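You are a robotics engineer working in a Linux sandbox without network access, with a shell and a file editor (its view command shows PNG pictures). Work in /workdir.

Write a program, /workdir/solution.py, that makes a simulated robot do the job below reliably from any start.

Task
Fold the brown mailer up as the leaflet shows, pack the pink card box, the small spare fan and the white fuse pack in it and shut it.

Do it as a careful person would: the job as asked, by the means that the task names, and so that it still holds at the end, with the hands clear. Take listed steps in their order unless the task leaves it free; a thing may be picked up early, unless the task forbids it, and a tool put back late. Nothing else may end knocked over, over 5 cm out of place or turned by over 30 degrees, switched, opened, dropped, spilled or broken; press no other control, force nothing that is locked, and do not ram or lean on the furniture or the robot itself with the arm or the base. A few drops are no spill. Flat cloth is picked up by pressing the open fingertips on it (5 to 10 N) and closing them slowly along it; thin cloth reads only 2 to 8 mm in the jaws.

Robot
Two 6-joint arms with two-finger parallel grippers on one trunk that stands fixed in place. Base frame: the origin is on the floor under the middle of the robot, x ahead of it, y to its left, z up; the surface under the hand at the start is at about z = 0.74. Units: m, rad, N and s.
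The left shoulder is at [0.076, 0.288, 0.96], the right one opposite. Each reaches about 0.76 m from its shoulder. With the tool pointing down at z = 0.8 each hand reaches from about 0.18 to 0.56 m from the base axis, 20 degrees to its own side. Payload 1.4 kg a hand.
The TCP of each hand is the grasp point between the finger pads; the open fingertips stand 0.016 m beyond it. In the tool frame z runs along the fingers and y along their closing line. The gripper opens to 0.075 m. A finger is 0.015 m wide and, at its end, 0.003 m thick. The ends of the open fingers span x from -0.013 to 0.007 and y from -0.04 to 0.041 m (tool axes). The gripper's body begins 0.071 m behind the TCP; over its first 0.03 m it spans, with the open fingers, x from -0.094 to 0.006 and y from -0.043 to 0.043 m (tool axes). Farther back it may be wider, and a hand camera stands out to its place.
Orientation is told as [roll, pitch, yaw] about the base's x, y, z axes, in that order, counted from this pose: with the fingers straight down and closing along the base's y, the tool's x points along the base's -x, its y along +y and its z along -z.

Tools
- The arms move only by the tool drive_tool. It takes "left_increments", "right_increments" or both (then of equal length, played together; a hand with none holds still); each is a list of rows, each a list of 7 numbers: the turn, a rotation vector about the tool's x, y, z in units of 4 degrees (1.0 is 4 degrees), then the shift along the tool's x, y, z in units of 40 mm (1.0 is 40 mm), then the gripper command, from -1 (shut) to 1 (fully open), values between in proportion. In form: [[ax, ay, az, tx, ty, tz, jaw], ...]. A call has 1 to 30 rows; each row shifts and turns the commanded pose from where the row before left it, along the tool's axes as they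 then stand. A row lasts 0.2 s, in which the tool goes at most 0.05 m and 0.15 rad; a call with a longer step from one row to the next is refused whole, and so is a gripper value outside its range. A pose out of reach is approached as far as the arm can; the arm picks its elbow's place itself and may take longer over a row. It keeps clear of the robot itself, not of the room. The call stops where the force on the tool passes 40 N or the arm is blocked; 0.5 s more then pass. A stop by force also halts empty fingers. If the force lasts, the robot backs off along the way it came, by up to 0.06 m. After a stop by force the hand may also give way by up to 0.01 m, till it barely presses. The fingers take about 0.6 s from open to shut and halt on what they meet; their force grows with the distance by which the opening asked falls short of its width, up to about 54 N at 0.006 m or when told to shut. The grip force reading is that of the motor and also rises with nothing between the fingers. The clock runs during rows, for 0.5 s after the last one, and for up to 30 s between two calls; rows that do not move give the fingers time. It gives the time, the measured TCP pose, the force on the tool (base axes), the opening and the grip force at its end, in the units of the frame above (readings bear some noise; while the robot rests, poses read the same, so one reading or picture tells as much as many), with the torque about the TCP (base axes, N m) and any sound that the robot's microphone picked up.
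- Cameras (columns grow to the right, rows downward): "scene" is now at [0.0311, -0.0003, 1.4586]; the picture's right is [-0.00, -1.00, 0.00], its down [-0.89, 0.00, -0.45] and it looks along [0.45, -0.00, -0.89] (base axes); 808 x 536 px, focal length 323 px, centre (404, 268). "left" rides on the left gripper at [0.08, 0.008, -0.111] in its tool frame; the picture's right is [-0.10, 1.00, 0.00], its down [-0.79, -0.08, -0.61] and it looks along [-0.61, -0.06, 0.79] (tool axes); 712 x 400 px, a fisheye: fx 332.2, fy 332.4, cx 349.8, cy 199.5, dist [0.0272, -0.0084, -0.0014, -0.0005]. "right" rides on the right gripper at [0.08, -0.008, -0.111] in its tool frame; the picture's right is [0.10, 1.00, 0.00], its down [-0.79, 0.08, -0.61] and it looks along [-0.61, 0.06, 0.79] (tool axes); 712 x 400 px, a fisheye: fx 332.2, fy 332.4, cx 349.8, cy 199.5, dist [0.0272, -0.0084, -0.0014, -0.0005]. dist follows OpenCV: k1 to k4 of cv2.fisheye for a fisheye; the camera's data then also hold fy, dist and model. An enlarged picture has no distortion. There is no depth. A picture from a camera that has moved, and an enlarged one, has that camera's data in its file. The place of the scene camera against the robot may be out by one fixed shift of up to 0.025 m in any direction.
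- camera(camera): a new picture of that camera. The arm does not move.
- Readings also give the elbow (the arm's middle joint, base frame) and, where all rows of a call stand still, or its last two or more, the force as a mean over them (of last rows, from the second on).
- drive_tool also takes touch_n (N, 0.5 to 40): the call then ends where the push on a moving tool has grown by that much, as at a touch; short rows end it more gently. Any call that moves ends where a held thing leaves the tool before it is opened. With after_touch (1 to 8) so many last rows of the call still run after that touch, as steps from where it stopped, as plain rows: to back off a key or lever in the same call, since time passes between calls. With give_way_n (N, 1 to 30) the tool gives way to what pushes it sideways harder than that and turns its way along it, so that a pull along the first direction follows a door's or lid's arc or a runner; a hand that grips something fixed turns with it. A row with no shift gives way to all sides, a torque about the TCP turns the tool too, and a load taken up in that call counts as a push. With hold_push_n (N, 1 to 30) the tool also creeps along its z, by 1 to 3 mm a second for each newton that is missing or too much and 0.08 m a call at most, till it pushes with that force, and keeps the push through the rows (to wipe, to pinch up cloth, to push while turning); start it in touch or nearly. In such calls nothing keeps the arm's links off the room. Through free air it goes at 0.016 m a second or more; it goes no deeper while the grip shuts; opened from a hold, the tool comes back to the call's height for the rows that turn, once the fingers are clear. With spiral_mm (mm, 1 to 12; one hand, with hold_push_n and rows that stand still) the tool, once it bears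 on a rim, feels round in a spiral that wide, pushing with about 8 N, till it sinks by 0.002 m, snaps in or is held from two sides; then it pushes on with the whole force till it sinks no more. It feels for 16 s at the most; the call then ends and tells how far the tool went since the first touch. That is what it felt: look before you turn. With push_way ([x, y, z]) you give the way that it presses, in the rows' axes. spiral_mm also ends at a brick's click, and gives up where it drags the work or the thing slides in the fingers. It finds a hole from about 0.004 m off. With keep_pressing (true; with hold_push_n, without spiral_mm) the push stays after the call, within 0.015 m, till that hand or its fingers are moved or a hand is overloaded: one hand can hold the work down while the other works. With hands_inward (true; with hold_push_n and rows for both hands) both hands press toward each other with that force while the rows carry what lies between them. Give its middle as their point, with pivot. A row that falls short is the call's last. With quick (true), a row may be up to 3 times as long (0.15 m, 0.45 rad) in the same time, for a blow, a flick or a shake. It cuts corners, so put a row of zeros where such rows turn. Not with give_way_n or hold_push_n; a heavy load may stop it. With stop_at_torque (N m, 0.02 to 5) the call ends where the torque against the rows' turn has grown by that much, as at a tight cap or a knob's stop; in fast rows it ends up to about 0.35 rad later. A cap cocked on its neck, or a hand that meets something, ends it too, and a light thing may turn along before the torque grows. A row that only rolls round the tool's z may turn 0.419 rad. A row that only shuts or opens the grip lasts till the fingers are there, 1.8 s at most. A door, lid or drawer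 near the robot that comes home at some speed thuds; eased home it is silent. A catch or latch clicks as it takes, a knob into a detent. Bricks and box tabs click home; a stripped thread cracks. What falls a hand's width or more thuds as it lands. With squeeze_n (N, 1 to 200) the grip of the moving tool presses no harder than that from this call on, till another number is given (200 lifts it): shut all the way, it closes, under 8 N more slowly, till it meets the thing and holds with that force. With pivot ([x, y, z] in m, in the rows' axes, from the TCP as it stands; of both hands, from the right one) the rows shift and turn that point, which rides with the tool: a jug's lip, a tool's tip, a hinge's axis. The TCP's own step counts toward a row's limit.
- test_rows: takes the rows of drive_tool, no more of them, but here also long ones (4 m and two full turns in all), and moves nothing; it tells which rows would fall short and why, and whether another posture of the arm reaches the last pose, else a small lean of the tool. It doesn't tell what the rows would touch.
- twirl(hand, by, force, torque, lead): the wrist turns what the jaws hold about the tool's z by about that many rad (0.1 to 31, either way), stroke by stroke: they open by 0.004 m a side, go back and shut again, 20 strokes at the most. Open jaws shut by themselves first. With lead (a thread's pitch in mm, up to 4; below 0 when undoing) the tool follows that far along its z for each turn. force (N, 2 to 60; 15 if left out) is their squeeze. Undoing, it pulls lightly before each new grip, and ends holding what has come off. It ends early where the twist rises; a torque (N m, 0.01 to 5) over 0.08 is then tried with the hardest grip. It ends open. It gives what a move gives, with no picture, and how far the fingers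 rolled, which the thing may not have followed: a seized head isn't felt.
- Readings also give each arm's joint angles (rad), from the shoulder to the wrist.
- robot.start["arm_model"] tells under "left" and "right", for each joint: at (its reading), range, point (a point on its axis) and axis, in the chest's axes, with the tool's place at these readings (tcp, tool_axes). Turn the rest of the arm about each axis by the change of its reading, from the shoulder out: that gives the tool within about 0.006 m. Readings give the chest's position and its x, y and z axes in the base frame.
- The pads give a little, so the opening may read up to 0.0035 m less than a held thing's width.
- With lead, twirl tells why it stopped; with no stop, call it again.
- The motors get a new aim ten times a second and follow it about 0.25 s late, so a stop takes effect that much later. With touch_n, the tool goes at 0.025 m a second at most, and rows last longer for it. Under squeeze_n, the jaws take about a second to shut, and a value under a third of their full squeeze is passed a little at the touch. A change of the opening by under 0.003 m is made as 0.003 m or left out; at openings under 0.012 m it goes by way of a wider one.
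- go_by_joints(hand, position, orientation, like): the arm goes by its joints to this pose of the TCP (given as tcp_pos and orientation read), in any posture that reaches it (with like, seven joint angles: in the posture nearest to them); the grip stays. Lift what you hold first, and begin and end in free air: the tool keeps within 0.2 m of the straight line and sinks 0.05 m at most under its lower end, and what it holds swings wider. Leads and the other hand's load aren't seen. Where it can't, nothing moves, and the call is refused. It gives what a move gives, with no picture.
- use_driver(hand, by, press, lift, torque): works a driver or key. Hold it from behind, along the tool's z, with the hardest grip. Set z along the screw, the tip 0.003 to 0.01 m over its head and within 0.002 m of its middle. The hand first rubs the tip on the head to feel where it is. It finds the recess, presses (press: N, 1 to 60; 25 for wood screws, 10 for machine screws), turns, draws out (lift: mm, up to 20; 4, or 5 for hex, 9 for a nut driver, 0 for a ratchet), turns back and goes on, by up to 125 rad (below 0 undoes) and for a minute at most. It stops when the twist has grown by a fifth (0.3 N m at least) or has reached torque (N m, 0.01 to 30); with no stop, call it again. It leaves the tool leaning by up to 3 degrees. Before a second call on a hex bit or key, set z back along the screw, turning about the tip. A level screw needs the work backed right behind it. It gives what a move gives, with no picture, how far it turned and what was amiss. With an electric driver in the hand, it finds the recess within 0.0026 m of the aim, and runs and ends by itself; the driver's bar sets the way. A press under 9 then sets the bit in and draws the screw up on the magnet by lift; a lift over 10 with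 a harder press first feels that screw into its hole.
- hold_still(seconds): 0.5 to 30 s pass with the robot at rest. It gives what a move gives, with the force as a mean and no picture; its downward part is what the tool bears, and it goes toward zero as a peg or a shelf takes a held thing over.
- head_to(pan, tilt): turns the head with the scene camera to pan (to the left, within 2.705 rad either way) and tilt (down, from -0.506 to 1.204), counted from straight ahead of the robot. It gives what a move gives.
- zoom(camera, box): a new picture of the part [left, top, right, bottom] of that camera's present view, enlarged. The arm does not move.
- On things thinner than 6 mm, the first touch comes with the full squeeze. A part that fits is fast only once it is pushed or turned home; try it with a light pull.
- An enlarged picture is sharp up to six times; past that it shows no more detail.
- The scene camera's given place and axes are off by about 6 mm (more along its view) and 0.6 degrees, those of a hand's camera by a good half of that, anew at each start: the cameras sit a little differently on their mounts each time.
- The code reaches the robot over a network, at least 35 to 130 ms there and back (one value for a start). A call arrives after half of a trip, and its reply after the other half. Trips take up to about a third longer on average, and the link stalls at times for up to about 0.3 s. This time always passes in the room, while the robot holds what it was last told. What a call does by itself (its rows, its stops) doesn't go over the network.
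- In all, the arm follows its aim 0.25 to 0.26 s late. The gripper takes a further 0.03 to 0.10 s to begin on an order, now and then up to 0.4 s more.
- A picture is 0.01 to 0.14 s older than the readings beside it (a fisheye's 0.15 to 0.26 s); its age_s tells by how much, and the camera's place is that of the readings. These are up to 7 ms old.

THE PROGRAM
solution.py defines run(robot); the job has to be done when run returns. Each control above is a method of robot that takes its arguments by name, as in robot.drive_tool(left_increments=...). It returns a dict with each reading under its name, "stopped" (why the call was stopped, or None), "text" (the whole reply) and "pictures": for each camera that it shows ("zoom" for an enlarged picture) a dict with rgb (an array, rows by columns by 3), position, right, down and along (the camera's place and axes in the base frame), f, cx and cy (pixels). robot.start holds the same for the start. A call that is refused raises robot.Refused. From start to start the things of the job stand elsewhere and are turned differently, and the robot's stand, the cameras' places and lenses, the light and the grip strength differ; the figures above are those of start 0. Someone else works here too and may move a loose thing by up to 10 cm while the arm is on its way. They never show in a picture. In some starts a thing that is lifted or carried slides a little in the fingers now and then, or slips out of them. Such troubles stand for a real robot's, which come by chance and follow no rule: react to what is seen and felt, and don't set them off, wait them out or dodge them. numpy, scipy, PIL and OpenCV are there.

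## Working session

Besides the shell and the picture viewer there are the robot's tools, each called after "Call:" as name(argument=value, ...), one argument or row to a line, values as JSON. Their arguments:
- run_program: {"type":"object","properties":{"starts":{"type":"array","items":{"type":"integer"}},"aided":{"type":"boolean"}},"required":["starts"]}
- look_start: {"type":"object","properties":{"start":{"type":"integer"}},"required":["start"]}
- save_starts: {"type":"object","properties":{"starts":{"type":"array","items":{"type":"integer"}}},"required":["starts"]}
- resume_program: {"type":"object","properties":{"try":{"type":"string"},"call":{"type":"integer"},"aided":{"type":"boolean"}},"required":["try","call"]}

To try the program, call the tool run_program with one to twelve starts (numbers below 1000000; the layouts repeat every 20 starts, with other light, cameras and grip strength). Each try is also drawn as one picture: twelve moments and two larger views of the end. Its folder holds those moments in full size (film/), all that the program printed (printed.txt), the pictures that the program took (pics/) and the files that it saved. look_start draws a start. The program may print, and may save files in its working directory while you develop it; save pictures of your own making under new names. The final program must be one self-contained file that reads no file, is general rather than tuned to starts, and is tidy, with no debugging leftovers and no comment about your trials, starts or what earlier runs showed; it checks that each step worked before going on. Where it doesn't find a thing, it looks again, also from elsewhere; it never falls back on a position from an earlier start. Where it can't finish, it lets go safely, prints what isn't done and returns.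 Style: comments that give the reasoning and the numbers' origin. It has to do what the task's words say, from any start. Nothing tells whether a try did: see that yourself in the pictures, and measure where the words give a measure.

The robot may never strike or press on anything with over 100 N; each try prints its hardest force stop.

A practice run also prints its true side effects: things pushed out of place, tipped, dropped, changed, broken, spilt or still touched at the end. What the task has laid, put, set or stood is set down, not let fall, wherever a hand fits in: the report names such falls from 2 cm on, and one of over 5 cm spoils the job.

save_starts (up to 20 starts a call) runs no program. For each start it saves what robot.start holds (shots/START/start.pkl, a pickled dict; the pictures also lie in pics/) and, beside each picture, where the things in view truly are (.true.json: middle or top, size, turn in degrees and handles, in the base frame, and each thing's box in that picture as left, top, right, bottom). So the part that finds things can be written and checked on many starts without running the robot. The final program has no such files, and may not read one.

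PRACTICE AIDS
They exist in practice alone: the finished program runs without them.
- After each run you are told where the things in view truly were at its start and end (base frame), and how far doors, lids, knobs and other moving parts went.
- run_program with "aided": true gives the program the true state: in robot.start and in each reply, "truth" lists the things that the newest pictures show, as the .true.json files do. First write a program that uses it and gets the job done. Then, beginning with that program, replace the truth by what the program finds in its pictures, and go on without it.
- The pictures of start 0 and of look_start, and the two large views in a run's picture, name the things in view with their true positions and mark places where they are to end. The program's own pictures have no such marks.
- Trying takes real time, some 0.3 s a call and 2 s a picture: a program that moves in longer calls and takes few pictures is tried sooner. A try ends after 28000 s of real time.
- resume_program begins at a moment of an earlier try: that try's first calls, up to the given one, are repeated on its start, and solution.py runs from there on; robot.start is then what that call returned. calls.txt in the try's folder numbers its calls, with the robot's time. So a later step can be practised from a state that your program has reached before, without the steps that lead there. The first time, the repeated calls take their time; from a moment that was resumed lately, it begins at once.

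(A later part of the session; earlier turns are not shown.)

```bash
cd /workdir; cat src/p7_fold.py
```

```text
# ----------------------------------------------------------------------------------------- folding
# Unless s says otherwise, the left hand holds the mailer and the right one works on it. The tools'
# orientations were chosen so that the hands, with their cameras, clear the card and each other.

class Hold:
    """A hand's pinch on the wall whose foot is at 'foot', in the mailer's frame mirrored by s."""
    HEIGHT = 31

    def __init__(self, wall, hand, s, foot, R, tipped):
        self.wall, self.hand, self.s, self.foot, self.R = wall, hand, s, vec(*foot, 0), R
        self.tipped = tipped  # the pose that raises the flat side flap at the far end off the table

    def pose(self, lift=0, outward=0, sideways=0):
        """outward leans the front wall away from the lid; sideways turns the whole mailer about v."""
        return dict(p=self.foot + rx(outward) @ (self.HEIGHT*UP) + lift*UP, R=ry(sideways) @ rx(outward) @ self.R)


def worker(s):
    return 'right' if s > 0 else 'left'


def front_hold(s=1):
    return Hold('front', worker(-s), s, (-55, -51.5), leaning(180, 22), (40, 25, -12))


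def side_tool(lean, pitch=22):
    """Jaws across the right wall, with the camera toward the front."""
    return ry(lean) @ rx(pitch) @ axes(-UP, x=(0, -1, 0))


def side_hold():
    return Hold('side', 'right', 1, (85, 0), side_tool(0), (12, 0, 13))


def backed_off(way, distance):
    return dict(way, p=way['p'] - distance*way['R'][:, 2])


def behind(frame, point, R):
    """Closed fingertips, 12.6 by 6 mm, against the outer face of a panel at that point of it."""
    out = -frame.R[:, 2]
    return dict(p=frame.point((*point, 0)) + out*(6.3*abs(out @ R[:, 0]) + 3*abs(out @ R[:, 1]) + CARD/2), R=R)


def across(frame, point, slant):
    """Jaws on both faces of a panel, coming from its right side and slanted toward its far end."""
    return dict(p=frame.point((*point, 0)),
                R=frame.R @ axes((-cosd(slant), -sind(slant), 0), x=(sind(slant), -cosd(slant), 0)))


def leaning_at(share, first, last):
    return leaning(*np.add(first, np.clip(share, 0, 1)*np.subtract(last, first)))


class Folder(Slider):
    def pinch(self, hand, frame, grip, gap, widths, what, options=None):
        """Closes the jaws on card. One layer reads about 2 mm, and empty jaws 0."""
        self.move(frame, options, **{hand: [dict(grip, gap=gap, step=10), dict(gap=-5, n=6)]})
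        self.rep('pinched ' + what, hand)  #D
        if not widths[0] < self.arms[hand].opening < widths[1]:
            raise Trouble(f'the jaws did not close on the {what}')

    def release(self, hand, gap=45):
        """Lets go, draws the fingers back and parks the arm."""
        arm = self.arms[hand]
        if self.hold and self.hold.hand == hand:
            self.hold = None
        self.move(WORLD, dict(squeeze_n=200), **{hand: [dict(F=NO_FORCE), dict(gap=gap, n=5)]})
        for by in (-70*arm.goal[1][:, 2], 40*UP - 40*arm.goal[1][:, 2], 70*UP, -35*arm.goal[1][:, 2]):
            if min(arm.spare(*step[:2]) for step in arm.plan([dict(by=by)], WORLD)) > 0.02:
                self.move(WORLD, **{hand: [dict(by=by, step=14)]})
                break
        self.park(hand)

    def take(self, hold):
        """Pinches a wall. A hand that holds the front wall keeps the mailer still till the other has the side."""
        if self.hold and (self.hold.wall, self.hold.hand) == (hold.wall, hold.hand):
            return
        if self.hold and (hold.wall == 'front' or self.hold.hand == hold.hand):
            self.release(self.hold.hand)
        self.look()
        gap, widths = (45, (0.8, 5)) if hold.wall == 'front' else (36, (4, 14))
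        self.travel(hold.hand, self.box.mirrored(hold.s), dict(backed_off(hold.pose(), 70), gap=gap))
        self.confirm()
        self.pinch(hold.hand, self.box.mirrored(hold.s), hold.pose(), gap, widths, 'wall', dict(squeeze_n=200))
        before, self.hold = self.hold, hold
        if before:
            self.release(before.hand)

    def held_box(self):
        """Where the holding hand feels the mailer to be."""
        hold, arm = self.hold, self.arms[self.hold.hand]
        tip, normal = arm.tip(), arm.actual()[1][:, 1]
        up = UP - normal*normal[2]
        yaw = bearing_of(normal) - bearing_of(hold.s*hold.R[:, 1]*(hold.s, 1, 1))
        foot = tip - up*(tip[2] - TABLE - CARD/2)/up[2]
        return on_table(*(foot - rz(yaw) @ (hold.foot*(hold.s, 1, 1)))[:2], yaw)

    def move_holder(self, *ways):
        self.move(self.held_box().mirrored(self.hold.s), **{self.hold.hand: ways})
        if self.arms[self.hold.hand].opening < 0.8:
            raise Trouble('the wall has slipped out of the jaws')

    def press_down(self, outward=3):
        """12 N on the wall keep the mailer from sliding or tipping under the other hand's work."""
        self.move_holder(dict(self.hold.pose(0, outward), step=6), dict(F=-12*UP))

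    def carry(self, goal, lift=6, outward=0):
        """Takes the held mailer to a pose, just clear of the table, and sees whether it is there."""
        hold, to = self.hold, on_table(*goal).mirrored(self.hold.s)
        for _ in range(3):
            self.move_holder(dict(hold.pose(lift, outward), F=NO_FORCE, step=7),
                             dict(hold.pose(lift, outward), frame=to, step=12), dict(hold.pose(), frame=to, step=5))
            self.expect(self.held_box())
            self.rep('carried', hold.hand); say('   held', flat_pose(self.box))  #D
            self.look(back=4, lid=6)
            # The wall may have slid along in the jaws.
            along = int(hold.wall == 'side')
            hold.foot[along] = self.box.mirrored(hold.s).local(self.arms[hold.hand].tip())[along]
            if self.distance_to(goal) < 15:
                return
        raise Trouble('the mailer does not follow the hand')

    def sweep(self, hand, frame, at, stops, force, most, extra=lambda a: NO_FORCE):
        """Follows the arc at(angle) from stop to stop. How hard to push along it is learnt from the lag."""
        def way(a):
            d = at(a + 0.5)['p'] - at(a - 0.5)['p']
            return d/np.linalg.norm(d)

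        for a0, a1 in zip(stops, stops[1:]):
            self.move(frame, **{hand: [dict(at(a), F=force*way(a) + extra(a), step=8)
                                       for a in np.linspace(a0, a1, max(2, int(abs(a1 - a0)/4)) + 1)[1:]]})
            self.rep(f'sweep {a1:.0f} f{force:.1f}', hand, frame=frame, f=at(a1).get('f', 0))  #D
            force = np.clip(force + 0.8*self.arms[hand].shortfall(frame.R @ way(a1)), 0, most)

    def fold_front(self):
        """With the front wall over the table's edge, one finger gets under it and lays it over."""
        # The x at which the finger meets the wall's edge: clear of the table, and with the hand clear of the cabinet.
        least, most = max(self.table.edge - 50, 231), max(self.table.edge - 10, 240)

        def is_there():
            x, y, _ = self.box.point((50, -115, 0))
            return least < x < most and abs(y + 50) < 45 and abs(flat_pose(self.box)[2] + 87) < 6

        self.slide_blank(vec((least + most)/2 + 112, 0, -87), is_there)
        pitch = np.interp(least, (231, 250), (13.5, 17))
        self.travel('left', self.box, dict(p=(-55, 55, 50), R=axes((0.95, 0, -1), y=(0, 1, 0)), gap=75))
        self.travel('right', self.box, dict(p=(50, -118, 40), gap=75, f=1,
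                                            R=axes((-0.4, sind(pitch), -cosd(pitch)), x=(1, 0, 0))))
        self.confirm()
        box = self.box

        def at(a):
            # The wall's edge first rides on the finger's flat side, and from 73 on the tip pushes its face.
            v, z = (-46 - 62.5*cosd(a), -14 + 62.5*sind(a)) if a < 73 else (-51.5 - 48*cosd(a), 48*sind(a))
            return dict(p=vec(50, v, z), step=4, f=1)

        self.move(box, left=[dict(p=(-55, 55, 10)), dict(p=(-55, 55, 2), step=3), dict(F=-20*UP)])
        self.move(box, right=[dict(p=(50, -124, 15), f=1, step=8), dict(p=(50, -124, -13), step=8),
                              dict(p=(50, -111, -13), F=(0, 4, 0), step=3),
                              *[dict(at(a), F=(0, 3, 3*cosd(a))) for a in range(5, 76, 5)]])
        self.rep('front 75', 'right', f=1)  #D
        # At about 136 its ears come down on the side flaps.
        self.sweep('right', box, at, (75, 85, 96, 108, 120, 132, 143), 3.5, 7)
        self.rep('front top', 'right', f=1)  #D
        self.wait(10)
        self.move(box, right=[*[dict(at(a), F=NO_FORCE) for a in range(136, 60, -8)], dict(p=(50, -100, 100))])
        self.move(box, left=[dict(F=NO_FORCE), dict(by=(-30, 0, 100))])
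        self.expect(front=85)
        self.park()
        self.rep('front')  #D
        self.take(front_hold())

    def crease_back(self):
        """Breaks the back crease: the right hand holds the back wall flat while the left one lifts the base.

        A fresh crease is stiffer than a broken one, so a pull on the lid would bend the lid's crease instead.
        """
        self.take(front_hold())
        self.carry(vec(np.clip(self.table.edge + 50, 370, 400), -15, -106), 25, 15)
        self.travel('right', self.box, dict(p=(70, 76, 50), R=leaning(45, 32, 70), gap=0))
        self.move(self.box, right=[dict(p=(50, 76, 12)), dict(p=(50, 76, 4), step=3), dict(F=-9*UP)])
        held = self.held_box()

        def at(a, force=0):
            # The front wall hardly turns: its crease gives way as the base rises.
            return dict(self.hold.pose(0, -a/8), F=force*vec(0, sind(a), cosd(a)), step=8,
                        frame=held.nudged(np.r_[held.R @ (0, 103*(1 - cosd(a)), 103*sind(a)), 0, 0, 0]))

        self.move(held, left=[at(a, 1.5) for a in np.linspace(0, 64, 13)[1:]])
        self.rep('base up', 'left')  #D
        self.wait(6)
        self.move(held, left=[at(a) for a in np.linspace(64, 30, 7)[1:]])
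        self.move(self.box, right=[dict(F=NO_FORCE), dict(by=(30, 0, 45)), dict(by=(110, -10, 30))])
        self.park('right')
        self.move(held, left=[at(a) for a in range(25, -1, -5)])
        self.expect(self.held_box(), back=24)
        self.look(dict(back=0), back=10, lid=5)
        if self.angle('back') < 14:
            raise Trouble('the back crease did not break')

    def fold_back(self):
        """The right hand pinches the lid and lays the back wall over with it, then stands both upright."""
        self.take(front_hold())
        self.carry(vec(np.clip(self.table.edge + 60, 395, 425), 20, -131), 25, 15)
        self.press_down(22)  # the front wall leans out of the lid's way
        self.expect(front=65)
        self.look(back=6, lid=6)
        box, first = self.box, self.angle('back')

        def grip(back, lid):
            return across(panel('lid', back=back, lid=lid), (60, 180), 40)

        def at(back):
            return grip(back, np.interp(back, (25, 60, 95, 160), (0, -5, -8, -62)))

        def toward_crease(back):
            return -np.interp(back, (25, 55), (0, 4))*vec(0, cosd(back), sind(back))

        self.travel('right', box, dict(backed_off(grip(first, self.angle('lid')), 70), gap=70))
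        self.pinch('right', box, grip(first, self.angle('lid')), 70, (0.8, 5), 'lid')
        stops = [first] + [a for a in (45, 62, 80, 98, 110, 122, 134, 145, 153, 160, 160, 160) if a > first + 8]
        self.sweep('right', box, at, stops, 1, 14, toward_crease)
        self.wait(10)
        self.rep('held', 'right')  #D
        # Folding has bent the lid backward; a moment on the other side of straight takes most of that out.
        self.move(box, right=[dict(grip(back, lid), F=NO_FORCE, step=8)
                              for back, lid in ((145, -52), (130, -40), (115, -25), (100, -5), (90, 8))])
        self.wait(4)
        self.move(box, right=[dict(grip(90, -12), step=8)])
        self.expect(back=85, lid=-12, front=87)
        self.release('right')
        self.press_down(0)
        self.look(dict(back=60), dict(back=35), back=8, lid=8)
        if self.angle('back') < 72:
            raise Trouble('the back wall does not stay up')

    def fold_ear(self, s, ear):
        """Closed fingers push an ear round to 156, and it springs back to 90."""
        hand, box, back = worker(s), self.box.mirrored(s), ear == 'back_ear'
        leans = ((6, 60, 60), (-36, 60, 88)) if back else ((-25, 48, 75), (16, 50, 25))

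        def at(a, force=0):
            frame = panel(ear + 'R', front=85, back=self.angle('back'), **{ear + 'R': a})
            return dict(behind(frame, (120, 76.5 if back else -76.5), leaning_at(a/160, *leans)),
                        F=force*frame.R[:, 2], step=6)

        first, name = at(-32 if back else -18), ear + ('R' if s > 0 else 'L')
        self.travel(hand, box, dict(backed_off(first, 60), gap=0))
        self.move(box, **{hand: [dict(first, step=20), *[at(a, 1) for a in np.linspace(-12, 157, 18)]]})
        self.rep(name + ' top')  #D
        self.wait(5)
        self.move(box, **{hand: [*[at(a) for a in np.linspace(147, 60, 8)], dict(by=30*UP - 70*at(60)['R'][:, 2])]})
        self.expect(**{name: 90})
        self.park(hand)
        self.look({name: 0}, back=5, lid=6, **{name: 12})
        if self.angle(name) < 55:
            raise Trouble('an ear does not stay folded')

    def raise_back_wall(self, s):
        """The side locks only if the back wall stands within 83 to 91. Its ear is the handle to set it up by."""
        hand, box, first = worker(s), self.box.mirrored(s), self.angle('back')

        def at(a):
            return dict(p=panel('back_earR', back=a, back_earR=90).point((115, 83.5, 0)),
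                        R=rx(a - 75) @ side_tool(0, 15), step=6)

        self.travel(hand, box, dict(backed_off(at(first), 60), gap=36))
        self.pinch(hand, box, at(first), 36, (0.8, 6), 'ear', dict(squeeze_n=8))
        self.move(box, **{hand: [at(a) for a in np.linspace(first, 96, 5)]})
        self.expect(back=87)
        self.release(hand, 36)
        self.look(back=5, lid=6)

    def roll_side(self, s):
        """One finger raises the outer wall; then the other one rolls the inner wall over the ears and down."""
        hand, box, end = worker(s), self.box.mirrored(s), 'R' if s > 0 else 'L'

        def upper(outer, rolled, r=37):
            top = min(0.85*rolled, 85)
            return panel('innerR', outerR=outer, topR=top, innerR=rolled - top).point((158.1 + r, 0, -2.9))

        def rolling(a):
            tip = upper(90, a, np.interp(a, (110, 160), (37, 54)))
            u, _, z = tip - (92, 0, np.interp(a, (110, 160), (31, 12)))  # from the finger on the outer wall
            return dict(p=tip, R=side_tool(np.clip(np.degrees(np.arctan2(z, -u)), 0, 60)), f=1, F=(-1, 0, -1.5),
                        gap=min(np.hypot(u, z) - 3, 70), step=6)

        under = upper(20, 0)
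        self.travel(hand, box, dict(p=under + (70, 0, 25), R=side_tool(60), gap=0, f=1))
        held = self.held_box().mirrored(self.hold.s)
        if self.angle('outer' + end) < 35:
            self.move(held, **{self.hold.hand: [dict(self.hold.pose(*self.hold.tipped), F=NO_FORCE, step=8)]})
        self.move(box, **{hand: [dict(p=under + (40, 0, 0), f=1), dict(p=under, step=10)]})
        self.move(held, **{self.hold.hand: [dict(self.hold.pose(0, 3*(self.hold.wall == 'front')), step=6),
                                            dict(F=-12*UP)]})
        self.look(**{'outer' + end: 15})
        box = self.box.mirrored(s)
        self.move(box, **{hand: [dict(p=upper(a, 0), f=1, gap=np.interp(a, (45, 90), (0, 70)),
                                      F=(-sind(a), 0, cosd(a)), step=8) for a in range(25, 91, 5)]})
        self.rep('side up')  #D
        for first, last in ((10, 50), (60, 90), (100, 130), (140, 160)):
            self.move(box, **{hand: [rolling(a) for a in range(first, last + 1, 10)]})
            self.rep(f'roll {last}')  #D
        clicked = self.seat_tab(hand, box)
        self.expect(**{'outer' + end: 89, 'top' + end: 81, 'inner' + end: 99})
        self.park(hand)
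        self.look({'outer' + end: 52, 'top' + end: 50, 'inner' + end: 55}, back=4, lid=6, **{'outer' + end: 6})
        if not clicked:
            raise Trouble('the side wall did not click into its slot')

    def seat_tab(self, hand, box):
        """Pinches the double wall low down and lets the fingers drag it downward till its tab clicks home."""
        self.sounds.clear()
        self.move(box, **{hand: [dict(p=(91, 0, 12), R=side_tool(0), gap=26, f=-1, F=-2.5*UP, step=4)]})
        # The lighter the pinch, the less force it takes; but it has to bring the walls together (9.6 mm).
        for squeeze in (14, 20, 28):
            self.move(box, dict(squeeze_n=squeeze), **{hand: [dict(p=(85, 0, 14), gap=-5, F=NO_FORCE, n=8)]})
            self.rep(f'squeeze {squeeze}', hand)  #D
            if self.arms[hand].opening < 10.5:
                break
        for force in (14, 18, 22, 26, 30):
            self.move(box, **{hand: [dict(p=(85, 0, 10), F=-force*UP, n=3)]})
            self.rep(f'press {force}', hand)  #D
            if self.sounds:
                break
        self.move(box, **{hand: [dict(F=NO_FORCE), dict(gap=26, n=4), dict(p=(85, -15, 90))]})
        return any('click' in sound for sound in self.sounds)

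    def fold_side(self, s):
        """Ears first, then the wall. For the left side, the finished right wall serves as the handle."""
        end = 'R' if s > 0 else 'L'
        self.take(front_hold() if s > 0 else side_hold())
        self.carry(*((vec(465, 40, -100), 25, 15) if s > 0 else (vec(460, -60, -81), 12)))
        self.press_down(4 if s > 0 else 0)
        for ear in ('back_ear', 'front_ear'):
            if self.angle(ear + end) < 55:
                self.fold_ear(s, ear)
        self.mark('ears' + end)  #D
        if s > 0 and self.angle('back') < 87 and self.angle('outerR') < 35:
            self.raise_back_wall(s)
        self.roll_side(s)

    def fold_wing(self, s):
        """Closed fingers push a wing round to 156. The lid gives way to them, and they allow for that."""
        self.take(front_hold(s))
        self.carry(vec(455, 10*s, -90 - 18*s))
        self.press_down(0)
        hand, box, lid, name = worker(s), self.box.mirrored(s), self.angle('lid'), 'wingR' if s > 0 else 'wingL'

        def at(a):
            frame = panel('wingR', back=89, lid=np.interp(a, (0, 15, 70, 130), (lid, -3, -3, -20)), wingR=a)
            return dict(behind(frame, (119, 164.4), leaning_at(a/160, (-6, 74, 88), (-46, 50, -5))), step=6)

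        self.travel(hand, box, dict(backed_off(at(-30), 60), gap=0))
        self.move(box, **{hand: [at(-30), at(0)]})
        self.sweep(hand, box, at, (0, 30, 60, 90, 120, 140, 156), 1.5, 4)
        self.wait(5)
        self.move(box, **{hand: [*[dict(at(a), F=NO_FORCE) for a in np.linspace(146, 60, 8)],
                                 dict(by=20*UP - 70*at(60)['R'][:, 2])]})
        self.expect(**{name: 90})
        self.park(hand)
        self.look({name: 0}, {name: 50}, lid=8, **{name: 12})
        if self.angle(name) < 78:
            raise Trouble('a wing does not stay folded')

    def crease_tuck(self):
        """Pinches the tuck and folds it to 124, from where it springs back to 68; then tilts the lid forward."""
        self.take(front_hold())
        self.carry(vec(465, 0, -131))
        self.release('left')
        self.look(lid=6, tuck=10)
        box = self.box

        def at(lid, tuck, force=NO_FORCE):
            return dict(across(panel('tuck', back=89, lid=lid, tuck=tuck), (26, 234.1), 60), F=force, step=8)

        first = at(self.angle('lid'), self.angle('tuck'))
        self.travel('right', box, dict(backed_off(first, 55), gap=60))
        self.confirm()
        self.pinch('right', box, first, 60, (0.8, 5), 'tuck', dict(squeeze_n=200))
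        # The push downward keeps the box in its place.
        for a0, a1 in ((0, 30), (40, 90), (96, 124)):
            self.move(box, right=[at(np.interp(a, (50, 124), (-18, -34)), a,
                                     (0, np.interp(a, (0, 20, 124), (0, -0.5, -1.5)), -5))
                                  for a in np.linspace(a0, a1, 6)])
            self.rep(f'tuck {a1}')  #D
        self.wait(5)
        self.move(box, right=[at(lid, tuck, (0, -1, -3.5))
                              for lid, tuck in ((-25, 105), (-10, 85), (0, 70), (15, 60), (25, 55), (36, 50))])
        self.rep('lid preset')  #D
        self.wait(3)
        self.move(box, right=[at(12, 66)])
        self.expect(lid=12, tuck=68)
        self.release('right', 40)
        self.look(lid=8, tuck=10)
        if self.angle('tuck') < 55:
            raise Trouble('the tuck does not stay bent')

    def shut_lid(self):
        """The jaws straddle the ridge between lid and tuck. One finger brings the lid down while the other
        bends the tuck in, so that it passes behind the front wall; then the first one presses the lid home.
        """
        def straddle(lid, tuck, on_lid=0, on_tuck=0):
            angles = dict(back=90.5, lid=lid, tuck=tuck)
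            a = panel('lid', **angles).point((15, 180, -CARD/2))
            b = panel('tuck', **angles).point((15, 255, -CARD/2))
            y = (b - a)/np.linalg.norm(b - a)
            inward = np.cross((1, 0, 0), y)
            return dict(p=b + 1.5*y - 6.3*sind(32)*inward, R=axes(cosd(32)*inward - (sind(32), 0, 0), y=y), f=1,
                        gap=np.linalg.norm(b - a) - 1, step=6,
                        F=-on_lid*vec(0, cosd(lid), sind(lid)) - on_tuck*vec(0, cosd(lid + tuck), sind(lid + tuck)))

        def press(lid, line, gap, force):
            y = vec(0, -sind(line), cosd(line))
            return dict(p=panel('lid', back=90.5, lid=lid).point((15, 182, -CARD/2 - 3)) - 4*UP, f=-1, gap=gap, step=5,
                        R=axes(cosd(32)*np.cross((1, 0, 0), y) - (sind(32), 0, 0), y=y),
                        F=-force*vec(0, cosd(lid), sind(lid)))

        lid, tuck = self.angle('lid'), self.angle('tuck')
        first = straddle(lid, tuck)
        first['gap'] += 4
        self.travel('right', self.box, dict(first, p=first['p'] + 45*vec(0, cosd(lid + 36), sind(lid + 36))))
        self.confirm()
        box, offset = self.box, np.zeros(3)
        self.move(box, right=[first])
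        # Lid, tuck and the forces on them, which just make their creases give. Each stage makes up for the last's lag.
        for stage in ([(lid + 8, tuck, 0.6, 0.2), (28, tuck, 1.2, 0.3), (38, tuck + 3, 1.3, 0.3)],
                      [(39, 85, 0.8, 1), (40, 95, 0.9, 1.4)], [(41, 106, 1.1, 1.8), (42, 116, 1.4, 2.1)],
                      [(47, 116, 1.5, 2), (52, 116, 1.5, 2)], [(56, 116, 1.5, 2), (60, 116, 1.5, 2)],
                      [(64, 115, 1.5, 2), (68, 113, 1.5, 1.8)]):
            ways = [straddle(*values) for values in stage]
            self.move(box, right=[dict(way, p=way['p'] + offset) for way in ways])
            offset = np.clip(offset + 0.8*(ways[-1]['p'] - box.local(self.arms['right'].tip(1))), -10, 10)
            self.rep(f'lid {stage[-1][:2]} {np.round(offset)}')  #D
        self.move(box, right=[press(71, 116, 42, 2), press(77, 102, 52, 2.5)])
        self.move(box, right=[press(83, 92, 58, 2.5), press(88, 85, 58, 3), press(91, 85, 58, 6)])
        self.rep('pressed', 'right', f=-1)  #D
        self.wait(10)
        self.move(box, right=[dict(F=NO_FORCE), dict(by=(20, 0, 70), step=10)])
        self.expect(lid=90, tuck=90)
        self.park()
```

```bash
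cd /workdir; cat src/p8_pack.py src/p9_job.py src/dev.py src/exp.py; cat off.py t1.py t2.py t4.py
```

```text
# ----------------------------------------------------------------------------------------- packing

PACKING = vec(465, -20, -90)  # here both hands reach into the tray
ASIDE = 330  # beyond this |y| a thing is out of the way of the blank and of the hands that fold it


def item_grip(span, lean, height=0):
    """In a thing's own frame: the lowest corner of the fingertips stays 3 mm over what it lies on."""
    return dict(p=(3 + 6.5*abs(sind(lean)) + height)*UP, R=leaning(span, lean))


class Packer(Folder):
    def arm_spheres(self):
        return np.vstack([arm.spheres() for arm in self.arms.values()])

    def find(self, item):
        item.pose = None
        for view in self.views():
            pose = search_item(view, item, self.arm_spheres())
            if pose is not None:
                u, v, _ = abs(self.box.local(vec(*pose[:2], TABLE)))
                item.floor = CARD*(u < 80 and v < 51)
                item.pose = fit_item(self.close_up(vec(*pose[:2], TABLE), 70) if view is self.scene else view,
                                     item, pose)
                if item.pose is not None:
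                    self.found(item)  #D
                    return self.park()
        raise Trouble(f'the {item.name} was not found')

    def ease(self, item, hand, span, lean, frame, height):
        """How easily a hand holds a thing there and that far above: the least of its joints' play and its room."""
        arm, grip = self.arms[hand], item_grip(span, lean)
        tip, R = frame.point(grip['p']), frame.R @ grip['R']
        spare = min(arm.reach(tip + h*UP, R) for h in (0, height))
        if spare < 0.04:
            return -1
        others = [other.solid() for other in self.items if other is not item and other.pose is not None
                  and not other.floor]
        room = clearance(arm.spheres((tip - 16*R[:, 2], R, 75)), others + self.table.solids()[2:] + [STAND])
        return min(spare, 0.4, (room - 4)/40)

    def packing_grasp(self, item, pose, box):
        """The best (ease, hand, span, lean) for taking a thing from this pose into the tray."""
        return max((min(self.ease(item, hand, span, lean, on_table(*pose), 60),
                        self.ease(item, hand, span, lean, box.times(Frame((item.u, 2, CARD), rz(item.bearing - span))), 85))
                    - 0.001*abs(lean), hand, span, lean)
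                   for hand in SIDE for span in item.spans for lean in item.leans)

    def pick(self, item, hand, span, lean):
        """Takes a last look from close by, grips with 10 N, which dents nothing, and lifts by 27 mm."""
        gap = min(item.width(span)/cosd(wrap(span, 90)) + 30, 75)
        self.travel(hand, on_table(*item.pose), dict(item_grip(span, lean, 55), gap=gap))
        view, _ = self.hand_view(hand)
        pose = fit_item(view, item, item.pose)
        self.found(item, pose)  #D
        if pose is None or np.linalg.norm(pose[:2] - item.pose[:2]) > 12:
            raise Trouble(f'the {item.name} is no longer where it was')
        at = on_table(*pose).nudged(np.r_[item.floor*UP, 0, 0, 0])
        self.move(at, dict(squeeze_n=10), **{hand: [dict(item_grip(span, lean, 25), step=10), dict(n=2),
                                                    dict(item_grip(span, lean), step=6), dict(gap=-5, n=8)]})
        item.pose, item.floor, self.carried = None, 0, (item, hand, span, lean)
        self.move(at, **{hand: [dict(item_grip(span, lean, 27), step=7)]})
        self.check_grip()

    def check_grip(self):
        item, hand, span, _ = self.carried
        self.rep('grip ' + item.colour, hand)  #D
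        if not -5 < self.arms[hand].opening - item.width(span) < 3:
            raise Trouble(f'the {item.name} is not in the jaws')

    def set_down(self, frame, opening, aside=(0, 0, 0)):
        """Lowers what is carried onto the frame's origin, opens the jaws by a little and rises."""
        item, hand, span, lean = self.carried
        self.check_grip()
        grip = item_grip(span, lean)
        self.move(frame, **{hand: [dict(grip, p=grip['p'] + aside + 5*UP, step=7),
                                   dict(p=grip['p'] - 0.5*UP, step=3), dict(n=2)]})
        self.check_grip()
        self.carried = None
        self.move(frame, **{hand: [dict(gap=min(item.width(span) + opening, 75), n=5)]})
        self.move(frame, dict(squeeze_n=200), **{hand: [dict(by=40*UP, step=8), dict(by=40*UP, step=14)]})

    def set_aside(self, item):
        """Moves a thing to a bare spot beside the work, from where it can be packed later."""
        hand = 'left' if item.pose[1] > 0 else 'right'
        # A card box far off, with its length across the arm, is gripped askew and turns straight in the jaws.
        spans = (0, 90, 180, 270) if max(item.size) < 60 else np.add.outer(item.spans, (0, 20, -20, 35, -35)).ravel()
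        grasps = sorted(((self.ease(item, hand, span, lean, on_table(*item.pose), 55)
                          - 0.002*lean - 0.005*abs(wrap(span, 90)), span, lean)
                         for span in spans for lean in (0, 15, 28, 38, 48)), reverse=True)
        bare = Table(self.overview()).bare | (np.linalg.norm(MAP[..., :2] - item.pose[:2], axis=2) < item.radius + 15)
        room = CELL*cv2.distanceTransform(bare.astype('u1'), cv2.DIST_L2, 5)
        spots = MAP[::4, ::4][(room[::4, ::4] > item.radius + 12) & (SIDE[hand]*MAP[::4, ::4, 1] > ASIDE + 15)]
        spots = sorted(spots, key=lambda spot: np.linalg.norm(spot[:2] - (410, SIDE[hand]*ASIDE)))
        others = [other.pose[:2] for other in self.items if other is not item and other.pose is not None]
        spots = [spot for spot in spots if all(np.linalg.norm(spot[:2] - other) > 100 for other in others)]
        for (_, span, lean), spot in itertools.product(grasps[:3], spots[:150:3]):
            straight = span - wrap(span, 90)
            pose = vec(*spot[:2], 180 - straight)
            if min(self.ease(item, hand, span, lean, on_table(*item.pose), 55),
                   self.ease(item, hand, straight, lean, on_table(*pose), 80),
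                   self.packing_grasp(item, pose, on_table(*PACKING))[0] - 0.05) > 0:
                break
        else:
            raise Trouble(f'there is no way to move the {item.name} aside')
        say('   aside', item.colour, item.pose, '->', pose, span, lean)  #D
        self.pick(item, hand, span, lean)
        self.carried = (item, hand, straight, lean)
        self.travel(hand, on_table(*pose), item_grip(straight, lean, 27))
        self.set_down(on_table(*pose), 24)
        item.pose = pose
        self.park(hand)

    def clear_the_middle(self):
        self.look()
        for item in self.items:
            self.find(item)
        for item in sorted(self.items, key=lambda item: -abs(item.pose[1])):
            if abs(item.pose[1]) < ASIDE:
                self.set_aside(item)

    def pack(self, item):
        self.look()
        if self.distance_to(PACKING) > 25:
            self.take(front_hold())
            self.carry(PACKING)
        if self.hold:
            self.release(self.hold.hand)
        self.find(item)
        if self.packing_grasp(item, item.pose, self.box)[0] < 0:
            self.set_aside(item)
        _, hand, span, lean = self.packing_grasp(item, item.pose, self.box)
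        self.pick(item, hand, span, lean)

        def place(u=item.u, v=2):
            return self.box.times(Frame((u, v, CARD), rz(item.bearing - span)))

        # It is carried low as far as the tray's side, so that it would not fall far if it slipped.
        self.travel(hand, place(-SIDE[hand]*165, -30), item_grip(span, lean, 27))
        self.check_grip()
        self.confirm()
        self.move(place(-SIDE[hand]*165, -30), **{hand: [
            dict(item_grip(span, lean, 78), step=12), dict(item_grip(span, lean, 78), frame=place(v=-10), step=14),
            dict(item_grip(span, lean, 70), frame=place(), step=8)]})
        # The outer two come down 3 mm nearer to the side walls, clear of the card box in the middle.
        self.set_down(place(), 6, rz(span - item.bearing) @ (3*np.sign(item.u)*(abs(item.u) > 20), 0, 0))
        item.pose, item.floor = flat_pose(place()), CARD
        view, _ = self.hand_view(hand)
        self.found(item, fit_item(view, item, item.pose))  #D
        self.move(self.box, **{hand: [dict(by=(0, -30, 20))]})
        self.park(hand)
        self.look()


# ----------------------------------------------------------------------------------------- the job

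class Job(Packer):
    def __init__(self, robot):
        super().__init__(robot)
        self.hold, self.troubles = None, []

    def steps(self):
        return [('look round and calibrate the arms', self.calibrate),
                ('move the things out of the way', self.clear_the_middle),
                ('fold the front wall', self.fold_front),
                ('crease the back wall', self.crease_back),
                ('fold the back wall', self.fold_back),
                ('fold the right side', lambda: self.fold_side(1)),
                ('fold the left side', lambda: self.fold_side(-1)),
                *[(f'pack the {item.name}', lambda item=item: self.pack(item)) for item in self.items],
                ('fold the left wing', lambda: self.fold_wing(-1)),
                ('fold the right wing', lambda: self.fold_wing(1)),
                ('bend the tuck', self.crease_tuck),
                ('shut the lid', self.shut_lid)]

    def let_go(self):
        """Sets down what is carried and takes both hands away, the one that holds the mailer last."""
        if self.carried:
            item, hand, span, lean = self.carried
            self.carried = None
            if self.arms[hand].opening > 20:
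                drop = self.arms[hand].tip()[2] - TABLE - item_grip(span, lean)['p'][2]
                self.move(WORLD, **{hand: [dict(by=-drop*UP, step=6), dict(gap=75, n=5)]})
        for hand in sorted(SIDE, key=lambda hand: bool(self.hold) and self.hold.hand == hand):
            arm = self.arms[hand]
            if np.linalg.norm(arm.tip() - self.parked(hand)['p']) > 25:
                self.release(hand, min(arm.opening + 25, 75) if arm.opening > 0.8 else 0)

    def do(self, first=0):
        steps = self.steps()
        for i, (name, step) in enumerate(steps):
            if i < first: continue  #D
            for tries_left in (2, 1, 0):
                try:
                    say('==', i, name)  #D
                    step()
                    self.mark(f's{i + 1}')  #D
                    break
                except (Trouble, self.robot.Refused) as trouble:
                    self.troubles.append(trouble)
                    self.rep(f'TROUBLE {trouble}', 'left', 'right'); say([f'{f.name}:{f.lineno}' for f in traceback.extract_tb(trouble.__traceback__)])  #D
                    if STOP: return  #D
                    self.let_go()
                    if not tries_left:
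                        print(f'Stopped because {trouble}. Not done:', ', '.join(name for name, _ in steps[i:]))
                        return
            if i + 1 >= LAST: return  #D


import pickle, sys, time, base64, zlib, traceback
np.set_printoptions(precision=1, suppress=True, linewidth=200)
def say(*a):
    with open('log.txt', 'a') as f: print(*a, file=f)
TN = {'front wall': 'front', 'back wall': 'back', 'lid': 'lid', 'tuck flap': 'tuck'}
for _n, _w in (('R', 'right'), ('L', 'left')): TN.update({_w+' front ear': 'front_ear'+_n, _w+' back ear': 'back_ear'+_n, _w+' outer wall': 'outer'+_n, _w+' wall top': 'top'+_n, _w+' inner wall': 'inner'+_n, _w+' lid wing': 'wing'+_n})
TRUE = {}; THINGS = {}; SHOWN = {}; NOW = dict(t=0, pic=0)
class Spy:
    def __init__(s, robot): s.r = robot; s.start = robot.start; s.Refused = robot.Refused; s.got(robot.start)
    def got(s, r):
        NOW['t'] = r.get('time', NOW['t'])
        for t in r.get('truth', []):
            n = t['name'].replace('brown mailer ', ''); THINGS[n] = t
            if n in TN: TRUE[TN[n]] = t['now']
            if n == 'brown mailer': TRUE.update(x=1000*t['centre'][0], y=1000*t['centre'][1], z=1000*t['centre'][2]-741.4, yaw=t['yaw'], tilt=t['tilt'])
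        odd = [l for l in r.get('text', '').split('\n') if any(k in l for k in ('heard', 'stopped in', 'out of reach'))]
        if odd: say('   NOTE', *[l[:160] for l in odd])
        return r
    def __getattr__(s, n):
        def call(**k):
            r = s.got(getattr(s.r, n)(**k))
            if r.get('pictures'): NOW['pic'] += 1; pickle.dump((NOW['pic'], NOW['t'], n, k, dict(TRUE), {a: b for a, b in THINGS.items() if a not in TN}), open('truth.pkl', 'ab'))
            return r
        return call
def short(k): return k.replace('front_ear', 'fe').replace('back_ear', 'be')
def _rep(s, tag, *hs, f=0, frame=None):
    fr = frame or (s.box if s.mailer else WORLD); o = f"{NOW['t']:.0f} {tag} "
    for h in hs: a = s.arms[h]; o += f"{h[0]}{np.round(fr.local(a.tip(f))).astype(int).tolist()} g{a.opening:.1f} F{np.round(a.force@fr.R).astype(int).tolist()} ".replace(', ', ',')
    ch = {k: round(v) for k, v in TRUE.items() if abs(SHOWN.get(k, 0)-v) >= 1.5}; SHOWN.update(ch)
    say(o+' '.join(f'{short(k)}={v}' for k, v in ch.items()))
def _seen(s, wrong, state, sure, found):
    say(f"   seen #{NOW['pic']} wrong{wrong:.0f} n{found.sum()} "+' '.join(f"{short(k)}={state[k]:.0f}({wrap(state[k]-TRUE.get(k, state[k])):+.1f}~{v:.1f})" for k, v in sure.items()))
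def _check(s, paths):
    n = max(map(len, paths.values())); g = []
    for k in sorted(set(list(range(0, n, 3))+[n-1])):
        S = {h: s.arms[h].spheres(paths[h][k] if h in paths else None) for h in SIDE}
        g.append((clearance(S['left'], (), S['right']), min(clearance(a, [STAND]) for a in S.values()), min(clearance(a, s.table.solids()[2:]) for a in S.values())))
    g = np.min(g, 0)
    if g.min() < 10: say('   TIGHT hands,stand,leaflet', np.round(g))
def _calibrated(s, sights, fit, usual):
    r = fit.fun[39:].reshape(-1, 6); x = fit.x*usual
    say('CAL cost', round(fit.cost), len(r), 'worst rms', np.sort(np.sqrt((r**2).mean(1)))[-4:], 'blank err', [round(float(wrap(s.mailer[k]-TRUE.get(k, 0))), 1) for k in ('x', 'y', 'yaw')])
def _plain(o):
    if isinstance(o, Frame): return ('Frame', o.origin, o.R)
    return o
def _mark(s, name):
    s.wait(0.5); say('MARK', name, NOW['t'])
    d = {k: v for k, v in s.__dict__.items() if k not in ('robot', 'arms', 'items', 'scene', 'carried', 'hold', 'table', 'troubles')}; d['hold'] = s.hold and s.hold.__dict__
    pickle.dump((d, {h: {k: _plain(v) for k, v in a.__dict__.items()} for h, a in s.arms.items()}, [(i.pose, i.floor) for i in s.items], TRUE, (s.table.edge, s.table.ends, s.table.leaflet[0].corners)), open(f'ck_{name}.pkl', 'wb'))
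def _resume(s):
    d, A, poses, T, tab = pickle.loads(zlib.decompress(base64.b64decode(CK))); s.__dict__.update(d); TRUE.update(T)
    for h, a in s.arms.items(): a.__dict__.update({k: Frame(*v[1:]) if isinstance(v, tuple) and isinstance(v[0], str) else v for k, v in A[h].items()})
    for i, p in zip(s.items, poses): i.pose, i.floor = p
    if s.hold: h = Hold.__new__(Hold); h.__dict__.update(s.hold); s.hold = h
    s.table = Table.__new__(Table); s.table.edge, s.table.ends = tab[:2]; s.table.leaflet = prism(tab[2][:, :2], TABLE, 1100)
    s.overview()
Body.rep, Body.seen, Body.check, Body.calibrated, Body.mark, Body.resume = _rep, _seen, _check, _calibrated, _mark, _resume
CK = None
def _found(s, item, pose=0):
    T = THINGS.get(item.name); p = item.pose if isinstance(pose, int) else pose
    if p is None or not T: return say('   item', item.colour, p)
    say('   item', item.colour, p, 'err', p[:2]-1000*np.array(T['centre'][:2]), round(wrap(p[2]-T['yaw'], 90), 1), 'true z', round(1000*T['centre'][2]-748, 1), 'tilt', T['tilt'], 'in box', s.box.local(1000*np.array(T['centre']))[:2] if item.floor else '')
Body.found = _found; STOP = False; LAST = 99
def run(robot):
    job = Job(Spy(robot)); job.do()
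# offline harness: the program with a kinematic stand-in for the robot
import glob,json,subprocess
exec(''.join(open(f).read() for f in sorted(glob.glob('src/p[1-9]*.py'))+['src/dev.py']))
LAY=pickle.load(open('lay.pkl','rb'))
def say(*a): print(*a)
def load(f):
    p={k:np.array(v) if isinstance(v,list) else v for k,v in json.load(open(f[:-4]+'.json')).items()}; p['rgb']=cv2.imread(f)[...,::-1].copy(); return p
def overlay(view,solids,im=None,col=(255,0,0)):
    im=view.rgb.copy() if im is None else im
    for p,f in solids:
        n=len(p.corners)//2
        for C in (p.corners[:n],p.corners[n:])[:1+(p.offsets[-1]>3)]:
            Q=f.point(np.vstack([np.linspace(a,b,5) for a,b in zip(C,np.roll(C,-1,0))]))
            cv2.polylines(im,[np.round(view.project(Q).clip(-2000,2000)*16).astype('i4')],True,col,1,cv2.LINE_AA,4)
    return im
def montage(ims,n=3,s=0.6,name='pics/a.png'):
    W,H=int(808*s),int(536*s); o=[]
    for a in ims:
        k=min(W/a.shape[1],H/a.shape[0]); a=cv2.resize(a,None,fx=k,fy=k,interpolation=cv2.INTER_AREA); z=np.zeros((H,W,3),'u1'); z[:min(H,a.shape[0]),:min(W,a.shape[1])]=a[:H,:W]; o.append(z)
    while len(o)%n: o.append(o[0]*0)
    cv2.imwrite(name,np.vstack([np.hstack(o[i:i+n]) for i in range(0,len(o),n)])[...,::-1])
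class Fake:
    Refused=ZeroDivisionError
    def __init__(s,n): s.start=pickle.load(open(f'shots/{n}/start.pkl','rb')); s.calls=0; s.rows=0
def fake_table(edge,left=475,right=516,leaflet=420):
    t=Table.__new__(Table); t.edge=edge; t.ends=dict(left=left,right=right); t.leaflet=block((edge+leaflet,1200),(-200,200),(TABLE,1100))
    t.bare=((MAP[...,0]>edge)&(MAP[...,0]<edge+leaflet)&(MAP[...,1]<left)&(MAP[...,1]>-right)).astype('u1'); return t
class Dry(Job):
    def __init__(s,n,edge=None):
        Job.__init__(s,Fake(n)); L=LAY[n]; s.mailer=dict(L['blank']); s.table=fake_table(edge or L['edge']); s.quiet=True; s.worst={}; s.tag=''
        for it in s.items: it.pose=vec(*L['items'].get(it.name,(500,-280,10)))
    def drive(s,paths,options=None):
        for h,p in paths.items():
            a=s.arms[h]; a.rows(p); a.measured=a.sent=a.goal; a.opening=a.gap if a.gap>=0 else s.carried[0].width(s.carried[2]) if s.carried else 9 if s.mailer.get('outerR',0)>80 and h=='right' and not s.mailer.get('wingL') and not s.mailer.get('outerL') else 2; a.lag=a.lag*0
        s.robot.calls+=1; s.robot.rows+=len(p); s.sounds.append('click'); return dict(text='',stopped=None)
    def wait(s,t): s.robot.rows+=5*t
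    def look(s,*g,**k): s.robot.rows+=25
    def find(s,item): pass
    def rep(s,*a,**k):
        s.tag=a[0]
        if not s.quiet: print(a[0])
    def mark(s,n): pass
    def found(s,*a): pass
    def hand_view(s,h): return None,None
    def overview(s): return None
    def check(s,paths):
        n=max(map(len,paths.values()))
        for k in sorted(set(list(range(0,n,3))+[n-1])):
            S={h:s.arms[h].spheres(paths[h][k] if h in paths else None) for h in SIDE}
            v=dict(hands=clearance(S['left'],(),S['right']),stand=min(clearance(a,[STAND]) for a in S.values()),walls=min(clearance(a,s.table.solids()[2:]) for a in S.values()))
            if not paths[list(paths)[0]][k] is None: v.update({'q'+h[0]:100*s.arms[h].spare(*paths[h][k][:2]) for h in paths})
            for a,b in v.items(): s.worst[a]=min(s.worst.get(a,(999,'')),(b,s.tag))
    def show(s): o=' '.join(f'{k}:{v:.0f}@{t}' for k,(v,t) in sorted(s.worst.items(),key=lambda e:e[1][0])[:4]); s.worst={}; return o
from off import *
import off
def go(n):
    c=Dry(n); tab=c.table
    def T(view):
        t=fake_table(tab.edge)
        for p,f in mailer_solids(c.mailer)+[i.solid() for i in c.items if i.pose is not None]:
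            t.bare[p.distance(f,(MAP+1.4*UP).reshape(-1,3)).reshape(MAP.shape[:2])<0]=0
        return t
    class TT(Table):
        def __new__(cls,view=None): return T(view) if view is None and busy else object.__new__(cls)
    off.fit_item=lambda v,i,p:p
    off.Table=lambda v:(setattr(off,'Table',Table),T(v),setattr(off,'Table',fn))[1]; fn=off.Table
    for name,step in c.steps()[1:]:
        t=time.time(); r=c.robot.rows
        try: step()
        except Trouble as e: print(n,name,'TROUBLE',e,traceback.format_exc().split('\n')[3::3]); break
        print(n,name,round(time.time()-t),round((c.robot.rows-r)*.2),c.show())
    off.Table=Table
for n in map(int,sys.argv[1:]): go(n)
from off import *
import off
off.say=lambda *a:LOG.append(a)
rng=np.random.default_rng(int(sys.argv[1]))
for n in range(int(sys.argv[2])):
    LOG=[]; c=Dry(n%20)
    if n>=20 or int(sys.argv[1]):
        e=rng.choice([250,300,350,400]); c.table=fake_table(e,leaflet=rng.uniform(390,460)); yaw=rng.uniform(-180,180); p=blank_pose((e+rng.uniform(150,200)-(e-250)*.2,rng.uniform(-150,120)),yaw); c.mailer=dict(zip(('x','y','yaw'),p))
    for it,p in zip(c.items,((410,-350,0),(410,350,0),(410,-455,90))):
        it.pose=vec(*p)
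        while clearance(np.array([[*it.pose[:2],TABLE,45]]),mailer_solids(c.mailer))<0: it.pose[1]*=1.05
    t=time.time(); p0=flat_pose(c.box); e=c.table.edge
    try: c.slide_blank(vec(max(e+73,342),0,-90),(6,25,6)); r='ok'
    except Trouble as x: r=str(x)
    print(n,e,p0,r,sum('stroke' in a[0] for a in LOG),round(time.time()-t),[a[1:] for a in LOG if 'CLOSE' in a[0]],flat_pose(c.box) if r!='ok' else '',flush=True)
from off import *
import off
off.say=lambda *a:0
ERR=[(vec(0,0,0,.04,.03,.05),vec(-12,0,0,0,0,0)),(vec(0,0,0,-.04,-.03,-.05),vec(12,0,0,0,0,0))]
class T(Dry):
    def travel(s,hand,frame,goal):
        a=s.arms[hand]; e=a.plan([dict(goal,n=1)],frame)[-1]; a.goal=a.sent=e[:2]; a.gap=e[2]; s.move(frame,**{hand:[dict(n=1)]})
    def park(s,*hs):
        for h in hs or SIDE: s.travel(h,WORLD,s.parked(h))
    def move(s,frame,options=None,**ways):
        paths={h:s.arms[h].plan(w,frame) for h,w in ways.items()}; n=max(map(len,paths.values()))
        for p in paths.values(): p+=[p[-1]]*(n-len(p))
        for k in sorted(set(list(range(0,n,4))+[n-1])):
            S={h:s.arms[h].spheres(paths[h][k] if h in paths else None) for h in SIDE}
            v=dict(hands=clearance(S['left'],(),S['right']),stand=min(clearance(a,[STAND]) for a in S.values())-5,leaf=min(clearance(a,[s.table.leaflet]) for a in S.values()))
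            for h in paths:
                p,R=paths[h][k][:2]; m=[]
                for o,b in ERR:
                    q=inverse(h,p-b[:3],R)-o; m.append(margin(q))
                v['q'+h[0]]=100*min(m)+10
            for a,b in v.items(): s.worst[a]=min(s.worst.get(a,(999,'')),(b,s.tag))
        for h,p in paths.items():
            a=s.arms[h]; a.goal=a.measured=a.sent=p[-1][:2]; a.gap,a.push=p[-1][2:4]; a.opening=a.gap if a.gap>=0 else 9 if s.side and h=='right' else 2
        s.sounds.append('click')
    def held_box(s): return s.box
    def carry(s,goal,lift=6,outward=0):
        s.expect(on_table(*s.goal)); h=s.hold; s.travel(h.hand,s.box.mirrored(h.s),dict(h.pose(lift,outward),gap=-5)); s.move_holder(h.pose())
    def take(s,hold): s.hold=hold
    def slide_blank(s,goal,f): s.expect(on_table(*s.goal))
c=T(7); UPR=dict(front=87,back=85,lid=-12)
def take_too(c,hold): c.travel(hold.hand,c.box.mirrored(hold.s),dict(backed_off(hold.pose(),70),gap=45)); c.move(c.box.mirrored(hold.s),**{hold.hand:[hold.pose()]})
ST=dict(front=(lambda:(c.fold_front(),take_too(c,c.hold)),{}),crease=(c.crease_back,dict(front=87)),back=(c.fold_back,dict(front=87,back=24)),
 right=(lambda:(c.fold_side(1),take_too(c,side_hold())),UPR),left=(lambda:c.fold_side(-1),UPR),wing=(lambda:(c.fold_wing(1)),UPR),close=(lambda:(c.crease_tuck(),c.shut_lid()),dict(UPR,lid=-17)))
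def ev(name,pose,edge=250):
    c.table=fake_table(edge,700,700,400); c.park(); c.worst={}; c.goal=vec(*pose); c.side=name=='left'; c.hold=None; c.mailer=dict(ST[name][1],x=0,y=0,yaw=0); c.expect(on_table(*pose))
    if name=='back': c.mailer['back']=24
    ST[name][0](); return min(v for v,t in c.worst.values())
def best(name,xs,ys,yaws,edge,ok=lambda p:True):
    R=sorted(((ev(name,p,edge),p) for p in itertools.product(xs,ys,yaws) if ok(p)),reverse=True)
    for v,p in R[:3]: ev(name,p,edge); print(name,edge,p,c.show(),flush=True)
if __name__=='__main__':
    for n,p,e in (('front',(347,0,-87),250),('front',(482,0,-87),400),('crease',(365,-15,-106),250),('crease',(395,-15,-106),400),('back',(395,20,-131),250),('back',(440,20,-131),400),('right',(465,40,-100),250),('left',(460,-60,-81),250),('wing',(455,10,-108),250),('close',(465,0,-131),250)):
        t=time.time(); ev(n,p,e); print(n,p,e,c.show(),round(time.time()-t,1))
```

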